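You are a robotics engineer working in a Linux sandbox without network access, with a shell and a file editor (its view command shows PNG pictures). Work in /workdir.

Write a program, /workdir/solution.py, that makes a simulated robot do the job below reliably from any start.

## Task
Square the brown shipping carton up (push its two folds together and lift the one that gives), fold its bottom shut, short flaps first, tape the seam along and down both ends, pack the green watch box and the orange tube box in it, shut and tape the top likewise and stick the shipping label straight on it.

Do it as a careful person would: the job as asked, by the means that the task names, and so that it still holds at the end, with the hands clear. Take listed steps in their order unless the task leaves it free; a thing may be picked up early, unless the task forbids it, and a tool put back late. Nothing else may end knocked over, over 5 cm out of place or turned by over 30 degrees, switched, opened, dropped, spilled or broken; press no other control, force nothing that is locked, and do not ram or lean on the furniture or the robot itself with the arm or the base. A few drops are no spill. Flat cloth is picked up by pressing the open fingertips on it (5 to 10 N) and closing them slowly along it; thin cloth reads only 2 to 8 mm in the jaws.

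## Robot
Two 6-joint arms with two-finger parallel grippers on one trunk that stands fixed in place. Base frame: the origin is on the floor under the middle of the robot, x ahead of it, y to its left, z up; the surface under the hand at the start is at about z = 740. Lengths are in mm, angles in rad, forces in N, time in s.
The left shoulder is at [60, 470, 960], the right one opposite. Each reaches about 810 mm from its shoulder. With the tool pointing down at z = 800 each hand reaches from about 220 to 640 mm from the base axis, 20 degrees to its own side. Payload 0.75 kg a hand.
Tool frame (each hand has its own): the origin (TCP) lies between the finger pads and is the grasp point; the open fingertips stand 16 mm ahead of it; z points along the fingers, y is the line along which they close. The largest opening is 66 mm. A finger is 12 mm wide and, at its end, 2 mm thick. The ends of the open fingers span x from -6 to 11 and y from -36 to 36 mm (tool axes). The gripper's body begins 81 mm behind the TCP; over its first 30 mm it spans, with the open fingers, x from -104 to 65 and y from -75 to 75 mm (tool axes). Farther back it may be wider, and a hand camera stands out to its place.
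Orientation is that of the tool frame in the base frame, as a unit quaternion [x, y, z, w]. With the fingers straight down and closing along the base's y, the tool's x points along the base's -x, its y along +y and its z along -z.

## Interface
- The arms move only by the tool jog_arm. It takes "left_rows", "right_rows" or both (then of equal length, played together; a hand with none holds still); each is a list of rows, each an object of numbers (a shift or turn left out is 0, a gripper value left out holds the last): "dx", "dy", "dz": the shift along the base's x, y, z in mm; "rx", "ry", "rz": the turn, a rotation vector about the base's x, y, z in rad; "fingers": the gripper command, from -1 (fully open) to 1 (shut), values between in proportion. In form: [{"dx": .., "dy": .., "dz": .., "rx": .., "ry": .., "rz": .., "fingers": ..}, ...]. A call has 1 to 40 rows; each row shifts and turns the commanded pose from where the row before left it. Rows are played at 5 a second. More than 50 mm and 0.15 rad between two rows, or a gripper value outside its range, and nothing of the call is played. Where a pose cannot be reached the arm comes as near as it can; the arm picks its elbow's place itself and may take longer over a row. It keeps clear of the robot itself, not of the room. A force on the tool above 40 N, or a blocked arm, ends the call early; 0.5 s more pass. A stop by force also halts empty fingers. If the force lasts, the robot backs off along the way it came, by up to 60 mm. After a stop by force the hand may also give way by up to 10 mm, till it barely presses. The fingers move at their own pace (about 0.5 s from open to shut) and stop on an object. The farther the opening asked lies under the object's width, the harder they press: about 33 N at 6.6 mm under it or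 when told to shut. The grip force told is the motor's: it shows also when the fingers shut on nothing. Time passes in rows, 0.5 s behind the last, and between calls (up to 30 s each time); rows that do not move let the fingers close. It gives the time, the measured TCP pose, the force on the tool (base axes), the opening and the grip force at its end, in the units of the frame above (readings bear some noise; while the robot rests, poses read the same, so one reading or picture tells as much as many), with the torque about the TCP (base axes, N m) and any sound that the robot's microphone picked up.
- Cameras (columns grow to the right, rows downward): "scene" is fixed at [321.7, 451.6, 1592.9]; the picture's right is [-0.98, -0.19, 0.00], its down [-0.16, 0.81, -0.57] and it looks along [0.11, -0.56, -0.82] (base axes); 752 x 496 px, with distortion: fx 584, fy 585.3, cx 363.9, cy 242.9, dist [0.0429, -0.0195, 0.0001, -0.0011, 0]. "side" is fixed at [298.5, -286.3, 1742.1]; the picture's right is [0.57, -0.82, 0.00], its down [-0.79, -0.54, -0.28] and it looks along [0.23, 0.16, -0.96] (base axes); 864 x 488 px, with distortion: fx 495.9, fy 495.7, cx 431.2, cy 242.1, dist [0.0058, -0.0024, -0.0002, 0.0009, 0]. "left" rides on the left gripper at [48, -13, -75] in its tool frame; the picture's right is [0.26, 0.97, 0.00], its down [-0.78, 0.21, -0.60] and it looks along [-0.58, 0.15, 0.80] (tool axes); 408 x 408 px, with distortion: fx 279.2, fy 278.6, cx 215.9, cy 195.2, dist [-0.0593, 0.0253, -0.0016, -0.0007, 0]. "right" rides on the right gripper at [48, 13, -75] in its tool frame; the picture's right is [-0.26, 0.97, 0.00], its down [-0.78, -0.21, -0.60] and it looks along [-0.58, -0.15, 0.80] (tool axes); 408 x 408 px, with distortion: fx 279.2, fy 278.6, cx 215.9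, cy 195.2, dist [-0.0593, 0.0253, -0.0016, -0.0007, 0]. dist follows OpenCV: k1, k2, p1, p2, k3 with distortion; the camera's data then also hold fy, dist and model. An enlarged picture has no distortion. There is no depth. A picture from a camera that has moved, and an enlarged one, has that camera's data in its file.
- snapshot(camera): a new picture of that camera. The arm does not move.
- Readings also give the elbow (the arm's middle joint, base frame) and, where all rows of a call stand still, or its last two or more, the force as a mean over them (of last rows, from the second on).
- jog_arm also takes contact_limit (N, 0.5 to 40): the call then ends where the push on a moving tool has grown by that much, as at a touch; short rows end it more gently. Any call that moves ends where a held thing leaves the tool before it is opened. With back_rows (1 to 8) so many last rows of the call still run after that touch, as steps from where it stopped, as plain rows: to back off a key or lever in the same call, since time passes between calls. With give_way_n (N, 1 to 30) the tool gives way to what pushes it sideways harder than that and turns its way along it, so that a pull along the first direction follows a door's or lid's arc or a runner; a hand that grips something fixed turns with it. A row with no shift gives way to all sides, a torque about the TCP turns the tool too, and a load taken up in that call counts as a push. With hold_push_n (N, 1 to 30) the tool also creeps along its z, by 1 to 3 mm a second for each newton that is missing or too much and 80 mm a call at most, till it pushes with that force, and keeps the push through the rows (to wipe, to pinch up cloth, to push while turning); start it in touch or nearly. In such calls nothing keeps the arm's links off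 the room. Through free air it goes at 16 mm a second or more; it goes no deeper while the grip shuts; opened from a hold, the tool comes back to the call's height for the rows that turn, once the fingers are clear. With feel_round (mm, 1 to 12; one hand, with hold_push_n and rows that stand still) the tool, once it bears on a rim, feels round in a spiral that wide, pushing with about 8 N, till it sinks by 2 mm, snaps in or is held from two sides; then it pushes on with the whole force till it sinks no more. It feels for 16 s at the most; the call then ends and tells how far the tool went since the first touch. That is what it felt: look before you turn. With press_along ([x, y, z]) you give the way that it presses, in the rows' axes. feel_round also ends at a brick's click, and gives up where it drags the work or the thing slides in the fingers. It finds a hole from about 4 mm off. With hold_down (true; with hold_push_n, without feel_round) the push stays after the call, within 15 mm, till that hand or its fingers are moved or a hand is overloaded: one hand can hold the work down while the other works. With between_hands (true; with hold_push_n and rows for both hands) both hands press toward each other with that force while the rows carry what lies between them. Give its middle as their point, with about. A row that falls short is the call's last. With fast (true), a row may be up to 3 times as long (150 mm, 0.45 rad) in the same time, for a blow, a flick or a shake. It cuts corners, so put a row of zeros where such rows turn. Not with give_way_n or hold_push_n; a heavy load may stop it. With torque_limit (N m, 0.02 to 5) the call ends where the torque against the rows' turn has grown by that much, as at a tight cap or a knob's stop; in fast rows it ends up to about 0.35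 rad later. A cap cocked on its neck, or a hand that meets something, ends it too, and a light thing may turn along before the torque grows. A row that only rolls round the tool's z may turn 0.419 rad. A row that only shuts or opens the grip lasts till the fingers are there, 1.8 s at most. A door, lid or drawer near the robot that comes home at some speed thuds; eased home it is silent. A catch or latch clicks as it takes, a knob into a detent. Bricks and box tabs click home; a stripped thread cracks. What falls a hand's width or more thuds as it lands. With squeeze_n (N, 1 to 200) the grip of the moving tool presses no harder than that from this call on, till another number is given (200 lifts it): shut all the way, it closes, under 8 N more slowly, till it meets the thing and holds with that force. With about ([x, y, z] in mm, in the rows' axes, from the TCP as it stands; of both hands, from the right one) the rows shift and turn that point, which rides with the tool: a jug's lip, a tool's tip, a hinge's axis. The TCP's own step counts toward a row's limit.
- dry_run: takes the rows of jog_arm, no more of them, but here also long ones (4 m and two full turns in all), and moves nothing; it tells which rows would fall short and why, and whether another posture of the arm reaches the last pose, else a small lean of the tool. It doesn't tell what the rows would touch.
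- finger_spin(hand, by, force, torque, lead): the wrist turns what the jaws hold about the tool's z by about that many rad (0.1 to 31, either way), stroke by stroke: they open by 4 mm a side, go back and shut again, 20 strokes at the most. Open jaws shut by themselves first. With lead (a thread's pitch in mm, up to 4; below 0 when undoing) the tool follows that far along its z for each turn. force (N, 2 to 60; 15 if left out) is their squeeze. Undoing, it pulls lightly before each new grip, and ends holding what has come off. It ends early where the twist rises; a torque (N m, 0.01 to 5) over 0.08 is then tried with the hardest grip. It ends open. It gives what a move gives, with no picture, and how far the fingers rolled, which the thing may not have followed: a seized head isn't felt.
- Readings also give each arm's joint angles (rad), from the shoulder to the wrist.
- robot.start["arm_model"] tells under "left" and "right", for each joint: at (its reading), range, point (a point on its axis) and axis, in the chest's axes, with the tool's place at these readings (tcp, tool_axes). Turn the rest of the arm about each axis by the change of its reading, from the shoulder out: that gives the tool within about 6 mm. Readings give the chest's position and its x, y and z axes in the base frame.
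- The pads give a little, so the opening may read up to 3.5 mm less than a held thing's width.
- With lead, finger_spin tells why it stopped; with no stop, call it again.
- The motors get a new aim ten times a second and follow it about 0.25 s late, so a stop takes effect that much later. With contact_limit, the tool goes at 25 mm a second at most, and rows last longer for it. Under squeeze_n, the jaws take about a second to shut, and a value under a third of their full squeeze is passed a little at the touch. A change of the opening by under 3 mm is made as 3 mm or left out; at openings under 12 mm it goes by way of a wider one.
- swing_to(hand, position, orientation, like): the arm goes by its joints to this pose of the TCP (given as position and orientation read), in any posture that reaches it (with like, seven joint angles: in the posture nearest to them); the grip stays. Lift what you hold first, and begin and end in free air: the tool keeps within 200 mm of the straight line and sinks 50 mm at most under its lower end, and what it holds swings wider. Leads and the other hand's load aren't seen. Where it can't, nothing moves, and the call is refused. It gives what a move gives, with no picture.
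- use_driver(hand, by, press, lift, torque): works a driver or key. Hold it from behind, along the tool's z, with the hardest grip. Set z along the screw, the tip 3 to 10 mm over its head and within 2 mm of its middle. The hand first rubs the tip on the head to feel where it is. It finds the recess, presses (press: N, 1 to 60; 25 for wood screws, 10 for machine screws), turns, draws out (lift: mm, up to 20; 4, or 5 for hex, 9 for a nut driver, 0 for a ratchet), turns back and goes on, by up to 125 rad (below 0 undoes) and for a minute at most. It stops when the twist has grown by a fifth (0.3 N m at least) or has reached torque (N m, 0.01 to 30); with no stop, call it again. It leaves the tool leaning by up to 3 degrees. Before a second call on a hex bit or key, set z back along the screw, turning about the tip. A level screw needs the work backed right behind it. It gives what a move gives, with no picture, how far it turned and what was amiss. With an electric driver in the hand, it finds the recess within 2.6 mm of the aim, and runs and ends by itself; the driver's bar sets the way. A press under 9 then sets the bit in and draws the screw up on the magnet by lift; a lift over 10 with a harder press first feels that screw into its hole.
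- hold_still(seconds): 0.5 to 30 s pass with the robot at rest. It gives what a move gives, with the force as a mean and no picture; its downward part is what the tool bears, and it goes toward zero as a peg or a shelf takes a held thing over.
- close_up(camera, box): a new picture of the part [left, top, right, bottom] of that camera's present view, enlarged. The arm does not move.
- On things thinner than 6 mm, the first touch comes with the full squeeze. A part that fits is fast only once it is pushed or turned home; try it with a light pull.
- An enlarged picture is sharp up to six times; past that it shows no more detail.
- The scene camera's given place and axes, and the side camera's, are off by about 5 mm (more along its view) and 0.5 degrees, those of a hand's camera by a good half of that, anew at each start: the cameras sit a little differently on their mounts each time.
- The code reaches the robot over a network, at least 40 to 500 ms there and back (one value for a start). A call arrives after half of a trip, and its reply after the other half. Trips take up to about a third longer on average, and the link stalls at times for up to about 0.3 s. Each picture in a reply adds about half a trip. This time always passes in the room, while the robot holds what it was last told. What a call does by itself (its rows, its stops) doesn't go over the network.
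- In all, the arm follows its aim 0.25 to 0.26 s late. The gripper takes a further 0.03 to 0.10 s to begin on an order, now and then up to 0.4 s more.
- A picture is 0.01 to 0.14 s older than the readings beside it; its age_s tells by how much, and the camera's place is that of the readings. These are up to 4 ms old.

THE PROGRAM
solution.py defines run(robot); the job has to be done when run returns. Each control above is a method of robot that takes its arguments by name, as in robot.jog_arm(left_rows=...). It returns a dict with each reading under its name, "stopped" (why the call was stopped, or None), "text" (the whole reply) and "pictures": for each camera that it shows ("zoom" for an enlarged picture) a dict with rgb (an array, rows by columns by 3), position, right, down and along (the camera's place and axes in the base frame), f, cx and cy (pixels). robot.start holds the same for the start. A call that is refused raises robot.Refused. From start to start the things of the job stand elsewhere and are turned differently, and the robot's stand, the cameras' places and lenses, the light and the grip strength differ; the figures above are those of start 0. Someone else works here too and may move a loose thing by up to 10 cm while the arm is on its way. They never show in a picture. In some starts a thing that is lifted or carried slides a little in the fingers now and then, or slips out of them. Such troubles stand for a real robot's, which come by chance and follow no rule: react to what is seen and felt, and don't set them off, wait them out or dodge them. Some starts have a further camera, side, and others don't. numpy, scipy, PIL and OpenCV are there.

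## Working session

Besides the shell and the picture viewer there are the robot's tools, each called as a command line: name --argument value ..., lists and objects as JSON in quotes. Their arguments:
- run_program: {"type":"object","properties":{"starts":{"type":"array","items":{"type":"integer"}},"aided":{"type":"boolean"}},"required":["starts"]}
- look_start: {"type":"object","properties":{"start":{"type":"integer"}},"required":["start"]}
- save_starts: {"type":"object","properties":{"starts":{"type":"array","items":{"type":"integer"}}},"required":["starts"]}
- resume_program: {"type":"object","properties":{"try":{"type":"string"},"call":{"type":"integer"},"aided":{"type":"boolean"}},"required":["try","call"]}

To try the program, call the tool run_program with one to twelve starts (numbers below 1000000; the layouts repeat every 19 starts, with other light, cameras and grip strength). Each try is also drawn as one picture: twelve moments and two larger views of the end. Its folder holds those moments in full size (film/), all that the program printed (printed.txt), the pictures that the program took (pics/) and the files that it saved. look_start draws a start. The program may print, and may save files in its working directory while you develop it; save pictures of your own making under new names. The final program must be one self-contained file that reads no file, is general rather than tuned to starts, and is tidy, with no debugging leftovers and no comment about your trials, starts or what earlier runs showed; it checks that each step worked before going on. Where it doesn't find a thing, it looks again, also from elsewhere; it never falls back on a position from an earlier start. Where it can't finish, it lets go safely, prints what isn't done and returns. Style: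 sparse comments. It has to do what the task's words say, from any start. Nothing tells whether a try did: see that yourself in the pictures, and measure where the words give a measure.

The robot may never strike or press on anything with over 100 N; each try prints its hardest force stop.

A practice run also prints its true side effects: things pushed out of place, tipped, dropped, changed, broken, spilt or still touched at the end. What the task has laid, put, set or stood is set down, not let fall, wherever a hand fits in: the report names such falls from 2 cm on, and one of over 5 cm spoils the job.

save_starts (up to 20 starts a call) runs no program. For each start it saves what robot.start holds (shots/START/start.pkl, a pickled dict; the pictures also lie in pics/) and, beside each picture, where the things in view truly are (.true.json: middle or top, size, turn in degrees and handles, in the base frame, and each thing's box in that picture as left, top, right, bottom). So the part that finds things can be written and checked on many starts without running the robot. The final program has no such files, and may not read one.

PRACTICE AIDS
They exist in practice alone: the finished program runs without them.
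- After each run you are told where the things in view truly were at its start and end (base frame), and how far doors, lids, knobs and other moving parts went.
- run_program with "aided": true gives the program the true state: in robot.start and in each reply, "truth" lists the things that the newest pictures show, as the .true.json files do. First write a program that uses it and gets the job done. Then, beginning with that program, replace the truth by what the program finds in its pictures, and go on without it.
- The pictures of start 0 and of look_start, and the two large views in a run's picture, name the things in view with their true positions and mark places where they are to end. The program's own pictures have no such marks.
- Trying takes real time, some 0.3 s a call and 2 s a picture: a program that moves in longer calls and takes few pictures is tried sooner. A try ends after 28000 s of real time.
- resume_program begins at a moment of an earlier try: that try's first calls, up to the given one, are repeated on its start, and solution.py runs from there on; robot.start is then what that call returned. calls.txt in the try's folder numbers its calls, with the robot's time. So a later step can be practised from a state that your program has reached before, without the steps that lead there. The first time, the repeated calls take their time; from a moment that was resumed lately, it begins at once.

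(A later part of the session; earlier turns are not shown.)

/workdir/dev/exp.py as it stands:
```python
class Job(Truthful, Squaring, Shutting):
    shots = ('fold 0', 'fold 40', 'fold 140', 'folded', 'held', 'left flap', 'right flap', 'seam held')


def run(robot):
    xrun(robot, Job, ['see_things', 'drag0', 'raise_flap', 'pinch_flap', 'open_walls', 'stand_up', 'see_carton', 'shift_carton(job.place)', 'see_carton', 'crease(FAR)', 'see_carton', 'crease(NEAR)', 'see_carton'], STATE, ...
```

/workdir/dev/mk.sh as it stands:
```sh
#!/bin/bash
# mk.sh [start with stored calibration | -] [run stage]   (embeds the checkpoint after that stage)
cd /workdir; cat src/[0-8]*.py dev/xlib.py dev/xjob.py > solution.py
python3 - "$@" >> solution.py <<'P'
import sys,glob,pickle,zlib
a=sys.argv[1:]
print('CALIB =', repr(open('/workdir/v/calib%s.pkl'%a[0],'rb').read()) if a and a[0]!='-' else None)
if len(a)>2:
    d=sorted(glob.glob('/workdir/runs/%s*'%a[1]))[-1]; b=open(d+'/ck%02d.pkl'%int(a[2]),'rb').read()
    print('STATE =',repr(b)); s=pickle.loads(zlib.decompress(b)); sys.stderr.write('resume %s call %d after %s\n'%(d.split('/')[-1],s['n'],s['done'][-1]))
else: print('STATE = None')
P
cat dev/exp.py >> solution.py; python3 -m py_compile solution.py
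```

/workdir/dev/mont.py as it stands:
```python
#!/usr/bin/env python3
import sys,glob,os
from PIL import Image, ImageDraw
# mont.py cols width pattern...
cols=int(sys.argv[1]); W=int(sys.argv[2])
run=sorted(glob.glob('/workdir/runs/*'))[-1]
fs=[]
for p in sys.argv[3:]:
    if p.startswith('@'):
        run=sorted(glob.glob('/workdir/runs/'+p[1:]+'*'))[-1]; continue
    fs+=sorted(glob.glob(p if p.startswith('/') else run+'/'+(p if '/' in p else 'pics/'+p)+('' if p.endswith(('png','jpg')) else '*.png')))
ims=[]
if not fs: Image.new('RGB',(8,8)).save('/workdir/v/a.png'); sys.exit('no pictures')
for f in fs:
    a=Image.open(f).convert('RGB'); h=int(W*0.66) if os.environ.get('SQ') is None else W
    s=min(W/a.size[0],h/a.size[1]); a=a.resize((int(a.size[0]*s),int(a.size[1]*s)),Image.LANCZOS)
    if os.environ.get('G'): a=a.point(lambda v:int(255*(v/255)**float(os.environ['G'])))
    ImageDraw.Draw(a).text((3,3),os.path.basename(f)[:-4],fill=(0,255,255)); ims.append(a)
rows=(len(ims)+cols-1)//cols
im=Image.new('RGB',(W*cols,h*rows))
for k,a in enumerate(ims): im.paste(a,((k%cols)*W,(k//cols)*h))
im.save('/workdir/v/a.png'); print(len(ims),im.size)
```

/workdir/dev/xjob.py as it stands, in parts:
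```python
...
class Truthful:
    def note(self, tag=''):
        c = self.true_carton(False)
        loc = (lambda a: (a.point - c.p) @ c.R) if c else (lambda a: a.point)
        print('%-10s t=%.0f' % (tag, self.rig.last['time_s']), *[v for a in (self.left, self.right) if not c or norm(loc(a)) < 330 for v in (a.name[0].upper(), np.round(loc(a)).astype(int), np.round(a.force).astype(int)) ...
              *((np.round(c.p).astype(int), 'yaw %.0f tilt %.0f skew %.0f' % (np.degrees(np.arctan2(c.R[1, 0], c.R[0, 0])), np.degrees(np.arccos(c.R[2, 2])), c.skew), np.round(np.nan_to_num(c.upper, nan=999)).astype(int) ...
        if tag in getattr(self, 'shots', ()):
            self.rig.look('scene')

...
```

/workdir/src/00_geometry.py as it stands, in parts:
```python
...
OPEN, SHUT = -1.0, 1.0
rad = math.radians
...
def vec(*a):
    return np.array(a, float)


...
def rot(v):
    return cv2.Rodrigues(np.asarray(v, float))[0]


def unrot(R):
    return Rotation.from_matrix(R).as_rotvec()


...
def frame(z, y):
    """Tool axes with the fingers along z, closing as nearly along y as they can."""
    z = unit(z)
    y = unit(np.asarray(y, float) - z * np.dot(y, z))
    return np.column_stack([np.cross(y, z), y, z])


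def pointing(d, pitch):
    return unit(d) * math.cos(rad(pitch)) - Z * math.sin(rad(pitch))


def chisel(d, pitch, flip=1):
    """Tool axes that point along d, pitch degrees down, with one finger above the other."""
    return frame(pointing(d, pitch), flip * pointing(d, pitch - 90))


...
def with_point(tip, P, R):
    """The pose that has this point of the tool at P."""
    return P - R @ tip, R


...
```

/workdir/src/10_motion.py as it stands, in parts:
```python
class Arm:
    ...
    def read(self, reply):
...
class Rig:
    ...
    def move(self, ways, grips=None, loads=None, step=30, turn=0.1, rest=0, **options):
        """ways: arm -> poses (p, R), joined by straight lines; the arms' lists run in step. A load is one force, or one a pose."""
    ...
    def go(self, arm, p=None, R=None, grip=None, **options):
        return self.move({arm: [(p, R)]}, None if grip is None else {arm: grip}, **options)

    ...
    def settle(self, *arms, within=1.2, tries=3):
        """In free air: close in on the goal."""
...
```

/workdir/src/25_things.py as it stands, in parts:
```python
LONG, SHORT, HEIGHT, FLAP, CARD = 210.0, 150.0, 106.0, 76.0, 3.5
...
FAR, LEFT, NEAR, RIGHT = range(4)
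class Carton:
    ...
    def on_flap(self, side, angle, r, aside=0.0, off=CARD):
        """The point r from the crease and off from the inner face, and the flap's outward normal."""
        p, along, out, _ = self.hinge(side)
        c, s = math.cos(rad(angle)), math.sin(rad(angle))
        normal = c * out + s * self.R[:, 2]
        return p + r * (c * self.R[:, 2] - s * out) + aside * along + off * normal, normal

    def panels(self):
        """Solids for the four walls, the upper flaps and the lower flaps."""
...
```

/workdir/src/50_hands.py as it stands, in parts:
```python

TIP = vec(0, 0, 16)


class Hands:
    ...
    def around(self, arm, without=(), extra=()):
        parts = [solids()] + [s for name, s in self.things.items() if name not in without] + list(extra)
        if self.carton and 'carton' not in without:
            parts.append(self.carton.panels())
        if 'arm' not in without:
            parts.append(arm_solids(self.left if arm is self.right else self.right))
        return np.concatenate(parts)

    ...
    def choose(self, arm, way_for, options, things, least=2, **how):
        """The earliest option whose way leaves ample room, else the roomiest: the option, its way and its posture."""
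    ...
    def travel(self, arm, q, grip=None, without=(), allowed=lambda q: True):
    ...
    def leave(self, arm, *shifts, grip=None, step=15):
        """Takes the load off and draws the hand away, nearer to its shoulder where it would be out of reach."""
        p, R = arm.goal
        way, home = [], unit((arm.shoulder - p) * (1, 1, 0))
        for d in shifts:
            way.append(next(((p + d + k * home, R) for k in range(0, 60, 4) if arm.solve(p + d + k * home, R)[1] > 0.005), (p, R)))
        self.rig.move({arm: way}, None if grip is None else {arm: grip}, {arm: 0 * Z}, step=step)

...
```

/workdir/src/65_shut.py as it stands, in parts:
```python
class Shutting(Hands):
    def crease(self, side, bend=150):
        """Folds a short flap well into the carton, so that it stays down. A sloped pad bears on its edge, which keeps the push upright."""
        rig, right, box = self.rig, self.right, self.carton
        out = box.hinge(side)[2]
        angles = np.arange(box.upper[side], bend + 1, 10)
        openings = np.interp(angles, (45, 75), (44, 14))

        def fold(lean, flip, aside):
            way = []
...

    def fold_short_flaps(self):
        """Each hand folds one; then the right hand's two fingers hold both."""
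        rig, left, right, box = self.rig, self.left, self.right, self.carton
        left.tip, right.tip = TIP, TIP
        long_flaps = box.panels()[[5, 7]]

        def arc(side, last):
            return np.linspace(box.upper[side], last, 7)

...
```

resume_program --try "036_start0" --call 61 --aided true

```text
start 0: the program ran to its end; ended at 176 s after 54 calls; force stops 4, the hardest at 41 N; side effects: none; picture: runs/037_start0/film.png
truly, at the start (base frame, mm): brown shipping carton middle [430.0, -148.0, 742.0], turned -90.0 degrees; green watch box middle [455.0, 100.0, 770.0], turned -77.0 degrees; brown shipping carton inside top [383.0, -148.0, 818.0], turned -90.0 degrees; orange tube box middle [483.0, 223.0, 768.0], turned 162.0 degrees; shipping label middle [604.0, 140.0, 815.0], turned -90.0 degrees; brown shipping carton left bottom flap middle [343.0, -118.0, 748.0], turned to 0.0 degrees (shut 90.0, open 0.0); brown shipping carton front bottom flap middle [339.0, -148.0, 742.0], turned to 0.0 degrees (shut 90.0, open 0.0); brown shipping carton left wall middle [430.0, -118.0, 748.0], turned to 2.0 degrees (shut 90.0, open 0.0); brown shipping carton back bottom flap middle [340.0, -298.0, 751.0], turned to 0.0 degrees (shut 90.0, open 0.0); order board middle [420.0, 170.0, 744.0], turned -90.0 degrees; brown shipping carton back wall middle [431.0, -298.0, 751.0], turned to 178.0 degrees (shut 90.0, open 0.0); brown shipping carton left top flap middle [517.0, -117.0, 748.0], turned to 0.0 degrees (shut 90.0, open 0.0); brown shipping carton front top flap middle [522.0, -147.0, 742.0], turned to 0.0 degrees (shut 90.0, open 0.0); brown shipping carton back top flap middle [523.0, -297.0, 751.0], turned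 to 0.0 degrees (shut 90.0, open 0.0)
truly, at the end (base frame, mm): brown shipping carton middle [422.0, -40.0, 869.0], turned 173.0 degrees; green watch box middle [455.0, 100.0, 770.0], turned -77.0 degrees; brown shipping carton inside top [413.0, -116.0, 916.0], turned 173.0 degrees; orange tube box middle [483.0, 223.0, 768.0], turned 162.0 degrees; shipping label middle [604.0, 140.0, 815.0], turned -90.0 degrees; brown shipping carton right bottom flap middle [291.0, -100.0, 956.0], turned to 11.8 degrees (shut 90.0, open 0.0); brown shipping carton front bottom flap middle [422.0, -39.0, 960.0], turned to -1.3 degrees (shut 90.0, open 0.0); brown shipping carton back bottom flap middle [355.0, -205.0, 951.0], turned to -40.6 degrees (shut 90.0, open 0.0); brown shipping carton right wall middle [284.0, -97.0, 869.0], turned to 71.5 degrees (shut 90.0, open 0.0); brown shipping carton back wall middle [358.0, -180.0, 869.0], turned to 108.5 degrees (shut 90.0, open 0.0); brown shipping carton left bottom flap middle [493.0, -122.0, 956.0], turned to 4.9 degrees (shut 90.0, open 0.0); brown shipping carton right top flap middle [284.0, -97.0, 782.0], turned to 1.1 degrees (shut 90.0, open 0.0); brown shipping carton left wall middle [496.0, -123.0, 869.0], turned to 71.5 degrees (shut 90.0, open 0.0); brown shipping carton front top flap middle [421.0, -41.0, 778.0], turned to 1.3 degrees (shut 90.0, open 0.0); brown shipping carton left top flap middle [496.0, -123.0, 782.0], turned to 0.0 degrees (shut 90.0, open 0.0); order board middle [420.0, 170.0, 744.0], turned -90.0 degrees
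truly, parts that move: brown shipping carton left bottom flap turns from 90 (shut) to 0 (open) degrees: 0 at the start, 0 to 19.7 on the way, 4.9 at the end; brown shipping carton front bottom flap turns from 90 (shut) to 0 (open) degrees: 0 at the start, -4.2 to 0.1 on the way, -1.3 at the end; brown shipping carton left wall turns from 90 (shut) to 0 (open) degrees: 2 at the start, 2 to 77.9 on the way, 71.5 at the end; brown shipping carton back bottom flap turns from 90 (shut) to 0 (open) degrees: 0 at the start, -41.3 to 0 on the way, -40.6 at the end; brown shipping carton back wall turns from 90 (shut) to 0 (open) degrees: 178 at the start, 102.1 to 178 on the way, 108.5 at the end; brown shipping carton left top flap turns from 90 (shut) to 0 (open) degrees: 0 at the start, 0 to 0 on the way, 0 at the end; brown shipping carton front top flap turns from 90 (shut) to 0 (open) degrees: 0 at the start, -2.1 to 3.2 on the way, 1.3 at the end; brown shipping carton back top flap turns from 90 (shut) to 0 (open) degrees: 0 at the start, -6.9 to 4.1 on the way, 1 at the end
```

```bash
cd /workdir && dev/lg; G=0.7 dev/mont.py 3 500 '0[6-9]?_scene' '1??_scene'
```

```text
== 9 crease(FAR) t=108 calls 61
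  choose right fold room 1.3 (26, -1, 20) [ 0.9  0.4  1.5 -0.6  0.6 -0.4]
     pose 16 [469.6 -60.8 882. ] q [ 0.7  0.6  1.3  0.3  0.9 -0.9] room 0.57 part 8 gap 1.3 to [416.   -7.3 960. ] trunk 0 50.0
fold 0     t=118 R [116  16  55] [0 0 2] op 44.4 [401 -82 922] yaw 1 tilt 0 skew 12 [  0   0   0 -41] [0 1 0 0]
fold 10    t=119 R [112  16  52] [4 5 1] op 44.8 [394 -82 922] yaw 2 tilt 0 skew 12 [  3   0   0 -41] [0 1 0 0]
fold 20    t=120 R [115  14  48] [4 5 0] op 44.8 [377 -81 922] yaw 3 tilt 0 skew 12 [  3   0   0 -41] [0 1 0 0]
fold 30    t=121 R [113  14  45] [4 4 2] op 44.8 [370 -80 922] yaw 3 tilt 0 skew 14 [  6   0   0 -41] [0 1 0 0]
fold 40    t=122 R [116  13  38] [ 2  0 -1] op 44.8 [352 -79 922] yaw 5 tilt 0 skew 17 [  5   0   0 -41] [0 1 0 0]
fold 50    t=124 R [121   8  33] [-2 -4  0] op 38.5 [340 -78 922] yaw 7 tilt 0 skew 17 [  3   0   0 -41] [0 1 0 0]
fold 60    t=125 R [126   5  25] [-3 -4 -1] op 28.5 [333 -78 922] yaw 8 tilt 0 skew 17 [  2   0   0 -41] [0 1 0 0]
fold 70    t=127 R [126   3  18] [-3 -3 -1] op 18.9 [332 -77 922] yaw 9 tilt 0 skew 17 [  3   0   0 -41] [0 1 0 0]
fold 80    t=128 R [125   3   9] [-4 -4  0] op 13.7 [332 -76 922] yaw 9 tilt 0 skew 18 [  3   0   0 -41] [0 1 0 0]
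fold 90    t=129 R [124   3  -1] [-3 -5  0] op 13.7 [332 -76 922] yaw 9 tilt 0 skew 18 [  1   0   0 -41] [0 1 0 0]
fold 100   t=130 R [122   6  -1] [-4 -3  7] op 13.7 [340 -77 926] yaw 9 tilt 2 skew 18 [  0   0   0 -41] [0 1 0 0]
fold 110   t=131 R [120   8   0] [-2 -3 14] op 13.7 [348 -78 930] yaw 9 tilt 5 skew 18 [  0   0   0 -41] [0 2 0 0]
fold 120   t=132 R [124   8   2] [ 0 -2 20] op 13.7 [353 -79 932] yaw 9 tilt 6 skew 18 [  0   0   0 -41] [0 2 0 0]
fold 130   t=134 R [119  11   3] [-2 -3 24] op 13.7 [367 -82 937] yaw 9 tilt 11 skew 18 [  9   0   0 -41] [0 1 0 0]
fold 140   t=135 R [119  10   3] [ 1 -4 26] op 14.1 [380 -86 940] yaw 10 tilt 14 skew 19 [ 14  -2   0 -41] [0 0 0 1]
fold 150   t=136 R [117  11   5] [ 2 -4 25] op 14.1 [398 -93 943] yaw 11 tilt 20 skew 19 [ 20  -4   0 -41] [ 0 -2  0  4]
creased    t=140 R [119   3  75] [ 1  0 -1] op 13.7 [339 -76 922] yaw 10 tilt 0 skew 16 [  5  -2   0 -41] [0 1 0 0]
== 10 see_carton t=140 calls 86
seen       t=140 R [119   4  75] [ 1  0 -1] op 13.7 [340 -76 922] yaw 10 tilt 0 skew 16 [  5  -2   0 -41] [0 1 0 0]
== 11 crease(NEAR) t=140 calls 88
  choose right fold room -0.8 (-20, 1, -20) [ 0.8  0.3  1.5  0.8  1.5 -0.8]
     pose 15 [285.6 -85.3 889.3] q [ 1.   0.2  1.9  0.2  0.7 -0.7] room 0.97 part 7 gap 2.9 to [ 335.8 -176.8  949.7] trunk 0 50.0
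     pose 16 [277.4 -84.4 882.8] q [ 1.   0.2  1.9  0.2  0.7 -0.7] room 0.97 part 8 gap -0.8 to [347.2   0.8 959.9] trunk 0 50.0
fold 0     t=148 R [-104   22   55] [1 1 2] op 43.7 [340 -76 922] yaw 10 tilt 0 skew 16 [  5  -2   0 -41] [0 1 0 0]
fold 10    t=150 R [-100   21   53] [-5 -3  0] op 44.0 [347 -78 922] yaw 10 tilt 0 skew 16 [  5  -2   3 -41] [0 1 0 0]
fold 20    t=151 R [-102   21   50] [-4 -3  1] op 44.0 [361 -80 922] yaw 10 tilt 0 skew 17 [  5  -1   3 -41] [0 1 0 0]
fold 30    t=152 R [-96  20  47] [-6 -2  4] op 44.4 [364 -80 922] yaw 10 tilt 0 skew 15 [  5  -1  10 -41] [0 2 0 0]
fold 40    t=153 R [-108   24   36] [0 0 0] op 44.0 [394 -80 922] yaw 11 tilt 0 skew 18 [  5  -1   3 -41] [0 1 0 0]
fold 50    t=154 R [-108   24   32] [2 3 1] op 39.2 [398 -80 922] yaw 12 tilt 0 skew 18 [  5  -1   3 -41] [0 1 0 0]
fold 60    t=155 R [-113   25   26] [3 4 0] op 29.2 [407 -82 922] yaw 12 tilt 0 skew 19 [  5  -1   2 -41] [0 1 0 0]
fold 70    t=157 R [-115   25   18] [ 3  3 -1] op 19.2 [409 -82 922] yaw 11 tilt 0 skew 19 [  5  -1   2 -41] [0 1 0 0]
fold 80    t=158 R [-113   25   11] [2 3 2] op 14.8 [408 -82 922] yaw 11 tilt 0 skew 19 [  5  -1   2 -41] [0 1 0 0]
fold 90    t=159 R [-108   25    9] [ 3  2 10] op 14.8 [408 -82 922] yaw 11 tilt 0 skew 19 [  5  -1   2 -41] [0 1 0 0]
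fold 100   t=160 R [-105   26    8] [ 1  1 19] op 14.8 [404 -82 924] yaw 11 tilt 1 skew 19 [  5  -1  -1 -41] [0 2 0 0]
fold 110   t=161 R [-109   29    7] [ 0  0 28] op 14.8 [408 -80 922] yaw 11 tilt 0 skew 19 [  5  -1 -10 -41] [ 0  3  0 -2]
  NOTE stops so far: 1, the hardest at 40 N / stopped in row 2 (right hand): the force on the tool passed its limit at 40 N (the readings are from after the stop); the commanded pose is now the measured one
fold 120   t=163 R [-112   32   11] [-3 -4 12] op 24.1 [404 -78 925] yaw 9 tilt 2 skew 18 [  5  -1 -12 -41] [ 0  2  0 -5]
  NOTE stops so far: 2, the hardest at 41 N / stopped in row 7 (right hand): the force on the tool passed its limit at 41 N (the readings are from after the stop); the commanded pose is now the measured one
fold 130   t=165 R [-109   32   14] [-2 -2 11] op 14.4 [403 -80 927] yaw 7 tilt 3 skew 18 [  5  -1  -8 -41] [ 0  2  0 -6]
  NOTE stops so far: 3, the hardest at 41 N / stopped in row 8 (right hand): the force on the tool passed its limit at 40 N (the readings are from after the stop); the commanded pose is now the measured one
fold 140   t=167 R [-114   34   15] [-2 -2  9] op 14.4 [395 -82 932] yaw 4 tilt 7 skew 18 [  5  -1  -7 -41] [ 0  1  0 -7]
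  NOTE stops so far: 4, the hardest at 41 N / stopped in row 9 (right hand): the force on the tool passed its limit at 40 N (the readings are from after the stop); the commanded pose is now the measured one
fold 150   t=170 R [-108   27   15] [0 0 0] op 14.8 [364 -83 951] yaw -0 tilt 27 skew 19 [  5  -1  20 -41] [0 1 1 0]
  NOTE stops so far: 4, the hardest at 41 N / stopped in row 12 (right hand): the held thing left the tool; the commanded pose is now the measured one
  NOTE stops so far: 4, the hardest at 41 N
creased    t=175 R [-99  20  93] [ 0  0 -3] op 14.1 [ 390 -110  922] yaw -7 tilt 0 skew 18 [  5  -1  12 -41] [0 1 1 1]
== 12 see_carton t=175 calls 113
seen       t=175 R [-99  20  93] [ 0  0 -3] op 14.1 [ 390 -110  922] yaw -7 tilt 0 skew 18 [  5  -1  12 -41] [0 1 1 1]
8 (1500, 990)
```

```bash
cd /workdir && python3 - <<'P'
s=open('src/65_shut.py').read()
old=s[s.index("    def crease("):s.index("    def fold_short_flaps")]
new='''    def crease(self, side, bend=125):
        """Folds a short flap well into the carton: first between the fingers, then under one fingertip."""
        rig, right, box = self.rig, self.right, self.carton
        out, gap, r = box.hinge(side)[2], 30, FLAP - 20
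        first, then = np.linspace(box.upper[side], 45, 5), np.linspace(50, bend, 6)

        def fold(lean, flip, aside):
            def pose(angle, pitch, r, opening):
                normal = pointing(out, pitch - 90)
                R = rot(rad(lean) * normal) @ frame(pointing(out, pitch), flip * normal)
                return with_point(vec(0, flip * opening / 2, 16), box.on_flap(side, angle, r, aside)[0], R)
            return ([pose(first[0], 90 - first[0], FLAP + 15, CARD)] + [pose(a, 90 - a, r, CARD) for a in first]
                    + [pose(a, np.interp(a, (50, 110), (47, 90)), r, gap) for a in then])

        sign = 1 if side == FAR else -1
        options = [(sign * l, f, sign * y) for l in (18, 26, 10, 0) for y in (0, -12, 12) for f in (1, -1)]
        others = np.delete(box.panels(), [side, 4 + side], 0)
        option, way, q = self.choose(right, fold, options, self.around(right, ('carton',), [others]), -4, opening=[40] * 2 + [4] * 4 + [gap] * 6)
        right.tip = TIP
        self.travel(right, q, 1 - 40 / 33)
        rig.settle(right)
        rig.move({right: way[1:2]}, step=12)
        rig.go(right, grip=SHUT, rest=3)
        self.note('pinched')
        rig.move({right: way[2:6]}, loads={right: -2 * Z}, step=8, turn=0.08)
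        self.note('fold 45')
        rig.move({right: way[6:7]}, {right: 1 - gap / 33}, step=5)
        self.note('fold 50')
        for a, pose in zip(then[1:], way[7:]):
            rig.move({right: [pose]}, loads={right: -3 * Z}, step=8)
            self.note('fold %d' % a)
        rig.move({right: way[-2:7:-1]}, loads={right: 0 * Z}, step=12)
        self.leave(right, 30 * Z, 70 * Z)
        box.upper[side] = 65
        self.note('creased')

    def nip(self, side):
        """Squeezes a folded short flap against its wall."""
        rig, right, box = self.rig, self.right, self.carton
        hinge, along, out, _ = box.hinge(side)

        def straddle(lean, flip, aside):
            R = rot(rad(lean) * out) @ frame(-Z, flip * out)
            return [with_point(TIP, hinge + aside * along + x * out + z * Z, R) for x, z in ((-22, 55), (-24, -34), (-3, -34))]

        sign = 1 if side == FAR else -1
        options = [(sign * l, f, sign * y) for l in (18, 26, 10, 0) for y in (0, -12, 12) for f in (1, -1)]
        others = np.delete(box.panels(), [side, 4 + side], 0)
        option, way, q = self.choose(right, straddle, options, self.around(right, ('carton',), [others]), -4, opening=[60, 60, 14])
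        self.travel(right, q, 1 - 60 / 33)
        rig.settle(right)
        rig.move({right: way[1:2]}, loads={right: -3 * Z}, step=10)
        self.note('astride')
        for t in (0.33, 0.66, 1):
            rig.move({right: [(way[1][0] + t * (way[2][0] - way[1][0]), None)]}, {right: 1 - (60 - 48 * t) / 33}, step=4, squeeze_n=14, rest=2)
            self.note('nip %.1f' % t)
        rig.move({right: way[1:2]}, {right: 1 - 60 / 33}, {right: 0 * Z}, step=8, squeeze_n=200)
        rig.move({right: way[:1]}, step=15)
        self.note('nipped')

'''
s=s.replace(old,new)
open('src/65_shut.py','w').write(s)
s=open('dev/exp.py').read()
s=s.replace("'crease(NEAR)', 'see_carton'","'nip(FAR)', 'see_carton', 'crease(NEAR)', 'see_carton', 'nip(NEAR)', 'see_carton'").replace("'fold 0', 'fold 40', 'fold 140', ","'fold 45', 'fold 125', ")
open('dev/exp.py','w').write(s)
P
dev/mk.sh 0 036 8 && python3 dev/sim.py 0 2>&1 | grep -E "choose|TROUBLE|pose |Error"
```

```text
  choose right fold room 5.0 (18, -1, 0) [ 0.7  0.8  0.5  0.2  1.6 -0.8]
     pose 6 [444.3 -73.9 957.6] q [ 1.   0.4  1.6 -0.9  0.7 -0. ] room 0.85 part 6 gap 5.0 to [294.3 -83.1 956. ] trunk 0 50.0
  choose right straddle room 9.0 (18, -1, 0) [ 0.7  0.6  0.9  0.2  1.4 -0.8]
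  choose right fold room 2.5 (-18, 1, -12) [ 1.   0.1  1.5  0.1  1.2 -0.5]
     pose 6 [358.2 -89.  957.6] q [ 0.6  0.6  1.2  0.7  1.6 -0.8] room 0.59 part 5 gap 5.5 to [473.  -74.8 935.6] trunk 0 50.0
     pose 7 [366.1 -90.6 949.7] q [ 0.7  0.5  1.3  0.6  1.4 -0.8] room 0.68 part 5 gap 2.5 to [473.  -74.8 935.6] trunk 0 50.0
     pose 8 [370.  -91.4 939.8] q [ 0.7  0.5  1.4  0.5  1.3 -0.8] room 0.75 part 5 gap 3.8 to [473.  -74.8 935.6] trunk 0 50.0
  choose right straddle room 12.2 (-18, 1, -12) [ 0.9  0.2  1.6  0.1  1.1 -0.6]resume 036_start0 call 61 after see_carton
```

resume_program --try "036_start0" --call 61 --aided true

```text
start 0: the program ran to its end; ended at 148 s after 31 calls; force stops 0; side effects: none; picture: runs/038_start0/film.png
truly, at the start (base frame, mm): brown shipping carton middle [430.0, -148.0, 742.0], turned -90.0 degrees; green watch box middle [455.0, 100.0, 770.0], turned -77.0 degrees; brown shipping carton inside top [383.0, -148.0, 818.0], turned -90.0 degrees; orange tube box middle [483.0, 223.0, 768.0], turned 162.0 degrees; shipping label middle [604.0, 140.0, 815.0], turned -90.0 degrees; brown shipping carton left bottom flap middle [343.0, -118.0, 748.0], turned to 0.0 degrees (shut 90.0, open 0.0); brown shipping carton front bottom flap middle [339.0, -148.0, 742.0], turned to 0.0 degrees (shut 90.0, open 0.0); brown shipping carton left wall middle [430.0, -118.0, 748.0], turned to 2.0 degrees (shut 90.0, open 0.0); brown shipping carton back bottom flap middle [340.0, -298.0, 751.0], turned to 0.0 degrees (shut 90.0, open 0.0); order board middle [420.0, 170.0, 744.0], turned -90.0 degrees; brown shipping carton back wall middle [431.0, -298.0, 751.0], turned to 178.0 degrees (shut 90.0, open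 0.0); brown shipping carton left top flap middle [517.0, -117.0, 748.0], turned to 0.0 degrees (shut 90.0, open 0.0); brown shipping carton front top flap middle [522.0, -147.0, 742.0], turned to 0.0 degrees (shut 90.0, open 0.0); brown shipping carton back top flap middle [523.0, -297.0, 751.0], turned to 0.0 degrees (shut 90.0, open 0.0)
truly, at the end (base frame, mm): brown shipping carton middle [347.0, 0.0, 869.0], turned -176.0 degrees; green watch box middle [455.0, 100.0, 770.0], turned -77.0 degrees; brown shipping carton inside top [352.0, -76.0, 916.0], turned -176.0 degrees; orange tube box middle [483.0, 223.0, 768.0], turned 162.0 degrees; shipping label middle [604.0, 140.0, 815.0], turned -90.0 degrees; brown shipping carton left bottom flap middle [433.0, -67.0, 955.0], turned to 17.9 degrees (shut 90.0, open 0.0); brown shipping carton front bottom flap middle [347.0, 1.0, 960.0], turned to -1.5 degrees (shut 90.0, open 0.0); brown shipping carton left wall middle [445.0, -69.0, 869.0], turned to 79.3 degrees (shut 90.0, open 0.0); brown shipping carton back bottom flap middle [332.0, -177.0, 951.0], turned to -40.7 degrees (shut 90.0, open 0.0); brown shipping carton back wall middle [330.0, -152.0, 869.0], turned to 100.7 degrees (shut 90.0, open 0.0); brown shipping carton right bottom flap middle [232.0, -83.0, 956.0], turned to -0.0 degrees (shut 90.0, open 0.0); brown shipping carton left top flap middle [445.0, -69.0, 782.0], turned to -0.0 degrees (shut 90.0, open 0.0); brown shipping carton right wall middle [232.0, -84.0, 869.0], turned to 79.3 degrees (shut 90.0, open 0.0); brown shipping carton front top flap middle [347.0, -1.0, 778.0], turned to 1.5 degrees (shut 90.0, open 0.0); brown shipping carton back top flap middle [330.0, -153.0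, 778.0], turned to -0.5 degrees (shut 90.0, open 0.0); brown shipping carton right top flap middle [232.0, -83.0, 782.0], turned to 0.0 degrees (shut 90.0, open 0.0)
truly, parts that move: brown shipping carton left bottom flap turns from 90 (shut) to 0 (open) degrees: 0 at the start, 0 to 41.4 on the way, 17.9 at the end; brown shipping carton front bottom flap turns from 90 (shut) to 0 (open) degrees: 0 at the start, -7.7 to 0.1 on the way, -1.5 at the end; brown shipping carton left wall turns from 90 (shut) to 0 (open) degrees: 2 at the start, 2 to 80.6 on the way, 79.3 at the end; brown shipping carton back bottom flap turns from 90 (shut) to 0 (open) degrees: 0 at the start, -40.7 to 0 on the way, -40.7 at the end; brown shipping carton back wall turns from 90 (shut) to 0 (open) degrees: 178 at the start, 99.4 to 178 on the way, 100.7 at the end; brown shipping carton left top flap turns from 90 (shut) to 0 (open) degrees: 0 at the start, 0 to 0 on the way, -0 at the end; brown shipping carton front top flap turns from 90 (shut) to 0 (open) degrees: 0 at the start, 0 to 2.9 on the way, 1.5 at the end; brown shipping carton back top flap turns from 90 (shut) to 0 (open) degrees: 0 at the start, -1.1 to 0.5 on the way, -0.5 at the end
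```

```bash
cd /workdir && dev/lg | grep -v "  pose"; G=0.7 dev/mont.py 3 500 '0[6-9]?_scene' '1??_scene'
```

```text
== 9 crease(FAR) t=108 calls 61
  choose right fold room 5.0 (18, -1, 0) [ 0.7  0.8  0.5  0.2  1.6 -0.8]
pinched    t=119 R [107  -1  51] [ 0  0 -1] op 2.2 [400 -82 922] yaw 1 tilt 0 skew 12 [  1   0   0 -41] [0 1 0 0]
fold 45    t=122 R [73  8 38] [4 3 2] op 2.6 [397 -82 922] yaw 0 tilt 0 skew 12 [ 41  -8   0 -41] [0 1 0 0]
fold 50    t=124 R [74  6 30] [4 4 4] op 30.3 [388 -81 922] yaw 1 tilt 0 skew 10 [ 33  -4   0 -41] [0 1 0 0]
fold 65    t=125 R [94  2 12] [-2 -4  0] op 29.6 [349 -77 922] yaw 2 tilt 0 skew 9 [ 21  -2   0 -41] [0 1 0 0]
fold 80    t=126 R [94  2  1] [-2 -4  1] op 30.0 [345 -77 922] yaw 2 tilt 0 skew 10 [ 19  -2   0 -41] [0 1 0 0]
fold 95    t=127 R [ 96   0 -10] [-3 -4  0] op 30.0 [341 -76 922] yaw 2 tilt 0 skew 11 [ 18  -2   0 -41] [0 1 0 0]
fold 110   t=128 R [96  3 -9] [-3 -3  9] op 30.0 [346 -77 926] yaw 3 tilt 2 skew 11 [ 13  -1   0 -41] [0 1 0 0]
fold 125   t=129 R [ 96   4 -10] [-1 -3 19] op 30.3 [359 -79 932] yaw 4 tilt 6 skew 11 [ 18  -1   0 -41] [0 1 0 0]
creased    t=133 R [100   3  69] [ 0  1 -1] op 29.6 [338 -77 922] yaw 4 tilt 0 skew 11 [ 15  -1   0 -41] [0 1 0 0]
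== 10 see_carton t=133 calls 78
seen       t=133 R [100   3  69] [ 0  1 -1] op 29.6 [338 -77 922] yaw 4 tilt 0 skew 11 [ 15  -1   0 -41] [0 1 0 0]
== 11 nip(FAR) t=133 calls 80
  choose right straddle room 9.0 (18, -1, 0) [ 0.8  0.5  1.2  0.2  1.2 -0.8]
astride    t=140 R [ 81   6 -14] [ 3  1 25] op 60.7 [353 -77 930] yaw 4 tilt 5 skew 11 [ 25  -3   0 -41] [ 0  3  0 -1]
nip 0.3    t=142 R [ 88   4 -11] [-2 -4 20] op 45.9 [353 -77 930] yaw 4 tilt 5 skew 11 [ 20  -2   0 -41] [ 0  2  0 -1]
nip 0.7    t=143 R [96  3 -9] [-2 -5 20] op 30.3 [352 -78 930] yaw 4 tilt 5 skew 11 [ 14  -2   0 -41] [ 0  2  0 -1]
nip 1.0    t=144 R [103   2  -7] [-1 -4 22] op 12.6 [352 -78 929] yaw 4 tilt 5 skew 11 [  7  -2   0 -41] [ 0  2  0 -1]
nipped     t=148 R [81  2 45] [ 0  1 -3] op 59.9 [338 -76 922] yaw 4 tilt 0 skew 11 [ 18  -2   0 -41] [0 2 0 0]
== 12 see_carton t=148 calls 90
seen       t=148 R [81  2 45] [ 0  1 -3] op 59.9 [338 -76 922] yaw 4 tilt 0 skew 11 [ 18  -2   0 -41] [0 2 0 0]
== 13 crease(NEAR) t=148 calls 92
  choose right fold room -8.8 (-18, 1, 0) [ 1.1  0.   1.7  0.1  1.1 -0.5]
TROUBLE the right hand has no room
trouble    t=148 R [81  2 45] [ 0  1 -3] op 59.9 [338 -76 922] yaw 4 tilt 0 skew 11 [ 18  -2   0 -41] [0 2 0 0]
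4 (1500, 660)
```

```bash
cd /workdir && python3 - <<'P'
s=open('src/65_shut.py').read()
old=s[s.index("    def crease("):s.index("    def nip")]
new='''    def crease(self, side, bend=125):
        """Folds a short flap well into the carton. The back of a finger bears on its edge, which keeps the push upright."""
        rig, right, box = self.rig, self.right, self.carton
        out, slope, beyond = box.hinge(side)[2], 15, 24
        angles = np.r_[np.linspace(box.upper[side], 90 - slope, 6), np.linspace(90, bend, 4)]

        def fold(lean, flip, aside):
            way, R0 = [], rot(rad(lean) * pointing(out, slope - 90)) @ chisel(out, WEDGE + slope, flip)
            R1 = rot(rad(0.7 * lean) * out) @ chisel(out, 90, flip)
            ahead = R0 @ vec(0, flip * math.sin(rad(WEDGE)), math.cos(rad(WEDGE))) * beyond
            for a in angles:
                R = rot(np.interp(a, (90 - slope, bend), (0, 1)) * unrot(R1 @ R0.T)) @ R0
                turn = rot(-rad(max(0, a - 90 + slope)) * box.hinge(side)[1])
                way.append(with_point(vec(0, -2 * flip, 16), box.on_flap(side, a, FLAP, aside)[0] + turn @ ahead, R))
            return [(way[0][0] + 20 * Z, R0)] + way

        sign = 1 if side == FAR else -1
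        options = [(sign * l, f, sign * y) for l in (20, 30, 10, 0) for y in (0, -12, 12, -24) for f in (1, -1)]
        others = np.delete(box.panels(), [side, 4 + side], 0)
        option, way, q = self.choose(right, fold, options, self.around(right, ('carton',), [others]), -4, opening=0)
        right.tip = TIP
        self.travel(right, q, SHUT)
        rig.settle(right)
        for a, pose in zip(angles, way[1:]):
            rig.move({right: [pose]}, loads={right: -3 * Z}, step=8)
            self.note('fold %d' % a)
        rig.move({right: way[-2:-5:-1]}, loads={right: 0 * Z}, step=12)
        self.leave(right, 30 * Z, 70 * Z)
        box.upper[side] = 65
        self.note('creased')

'''
s=s.replace(old,new)
open('src/65_shut.py','w').write(s)
s=open('src/50_hands.py').read()
s=s.replace("TIP = vec(0, 0, 16)\n","TIP = vec(0, 0, 16)\nWEDGE = 33  # degrees between a finger's pad and its back\n")
open('src/50_hands.py','w').write(s)
P
dev/mk.sh 0 036 8 && python3 dev/sim.py 0 2>&1 | grep -E "choose|TROUBLE|pose |Error|fold "
```

```text
  choose right fold room 4.4 (30, -1, -24) [ 0.8  0.3  1.4 -0.4  0.6 -0.9]
     pose 6 [443.5 -87.3 948.5] q [ 0.9  0.3  1.8 -0.7  0.5 -0.4] room 0.91 part 8 gap 5.1 to [416.   -7.3 960. ] trunk 0 50.0
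     pose 10 [458.1 -89.8 904.1] q [ 0.7  0.6  1.3  0.3  1.  -0.9] room 0.66 part 7 gap 4.4 to [ 386.2 -182.1  949.7] trunk 0 50.0
fold 0     t=6 R [127 -16  68] [0 0 0] op 2.2 [401 -82 922] yaw 1 tilt 0 skew 12 [  0   0   0 -41] [0 1 0 0]
fold 15    t=7 R [107 -12  66] [0 0 0] op 2.2 [401 -82 922] yaw 1 tilt 0 skew 12 [  0   0   0 -41] [0 1 0 0]
fold 30    t=9 R [89 -8 59] [0 0 0] op 2.2 [401 -82 922] yaw 1 tilt 0 skew 12 [  0   0   0 -41] [0 1 0 0]
fold 45    t=10 R [73 -5 48] [0 0 0] op 2.2 [401 -82 922] yaw 1 tilt 0 skew 12 [  0   0   0 -41] [0 1 0 0]
fold 60    t=11 R [61 -2 33] [0 0 0] op 2.2 [401 -82 922] yaw 1 tilt 0 skew 12 [  0   0   0 -41] [0 1 0 0]
fold 75    t=13 R [53  0 15] [0 0 0] op 2.2 [401 -82 922] yaw 1 tilt 0 skew 12 [  0   0   0 -41] [0 1 0 0]
fold 90    t=14 R [50  0  1] [0 0 0] op 2.2 [401 -82 922] yaw 1 tilt 0 skew 12 [  0   0   0 -41] [0 1 0 0]
fold 101   t=15 R [ 51   0 -11] [0 0 0] op 2.2 [401 -82 922] yaw 1 tilt 0 skew 12 [  0   0   0 -41] [0 1 0 0]
fold 113   t=16 R [ 54  -1 -22] [0 0 0] op 2.2 [401 -82 922] yaw 1 tilt 0 skew 12 [  0   0   0 -41] [0 1 0 0]
fold 125   t=17 R [ 58  -2 -33] [0 0 0] op 2.2 [401 -82 922] yaw 1 tilt 0 skew 12 [  0   0   0 -41] [0 1 0 0]
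  choose right straddle room 9.0 (18, -1, 0) [ 0.7  0.6  0.9  0.2  1.4 -0.8]
  choose right fold room 10.3 (-20, 1, -12) [ 0.8  0.4  1.3  0.7  1.6 -0.4]
fold 0     t=37 R [-127   26   68] [0 0 0] op 2.2 [401 -82 922] yaw 1 tilt 0 skew 12 [ 65   0   0 -41] [0 1 0 0]
fold 15    t=38 R [-107   22   66] [0 0 0] op 2.2 [401 -82 922] yaw 1 tilt 0 skew 12 [ 65   0   0 -41] [0 1 0 0]
fold 30    t=40 R [-89  18  59] [0 0 0] op 2.2 [401 -82 922] yaw 1 tilt 0 skew 12 [ 65   0   0 -41] [0 1 0 0]
fold 45    t=41 R [-73  14  48] [0 0 0] op 2.2 [401 -82 922] yaw 1 tilt 0 skew 12 [ 65   0   0 -41] [0 1 0 0]
fold 60    t=42 R [-61  12  33] [0 0 0] op 2.2 [401 -82 922] yaw 1 tilt 0 skew 12 [ 65   0   0 -41] [0 1 0 0]
fold 75    t=43 R [-52  10  15] [0 0 0] op 2.2 [401 -82 922] yaw 1 tilt 0 skew 12 [ 65   0   0 -41] [0 1 0 0]
fold 90    t=45 R [-50   9   1] [0 0 0] op 2.2 [401 -82 922] yaw 1 tilt 0 skew 12 [ 65   0   0 -41] [0 1 0 0]
fold 101   t=46 R [-51   9 -11] [0 0 0] op 2.2 [401 -82 922] yaw 1 tilt 0 skew 12 [ 65   0   0 -41] [0 1 0 0]
fold 113   t=47 R [-53  10 -22] [0 0 0] op 2.2 [401 -82 922] yaw 1 tilt 0 skew 12 [ 65   0   0 -41] [0 1 0 0]
fold 125   t=48 R [-58  11 -32] [0 0 0] op 2.2 [401 -82 922] yaw 1 tilt 0 skew 12 [ 65   0   0 -41] [0 1 0 0]
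  choose right straddle room 12.2 (-18, 1, -12) [ 0.9  0.2  1.6  0.1  1.1 -0.6]resume 036_start0 call 61 after see_carton
```

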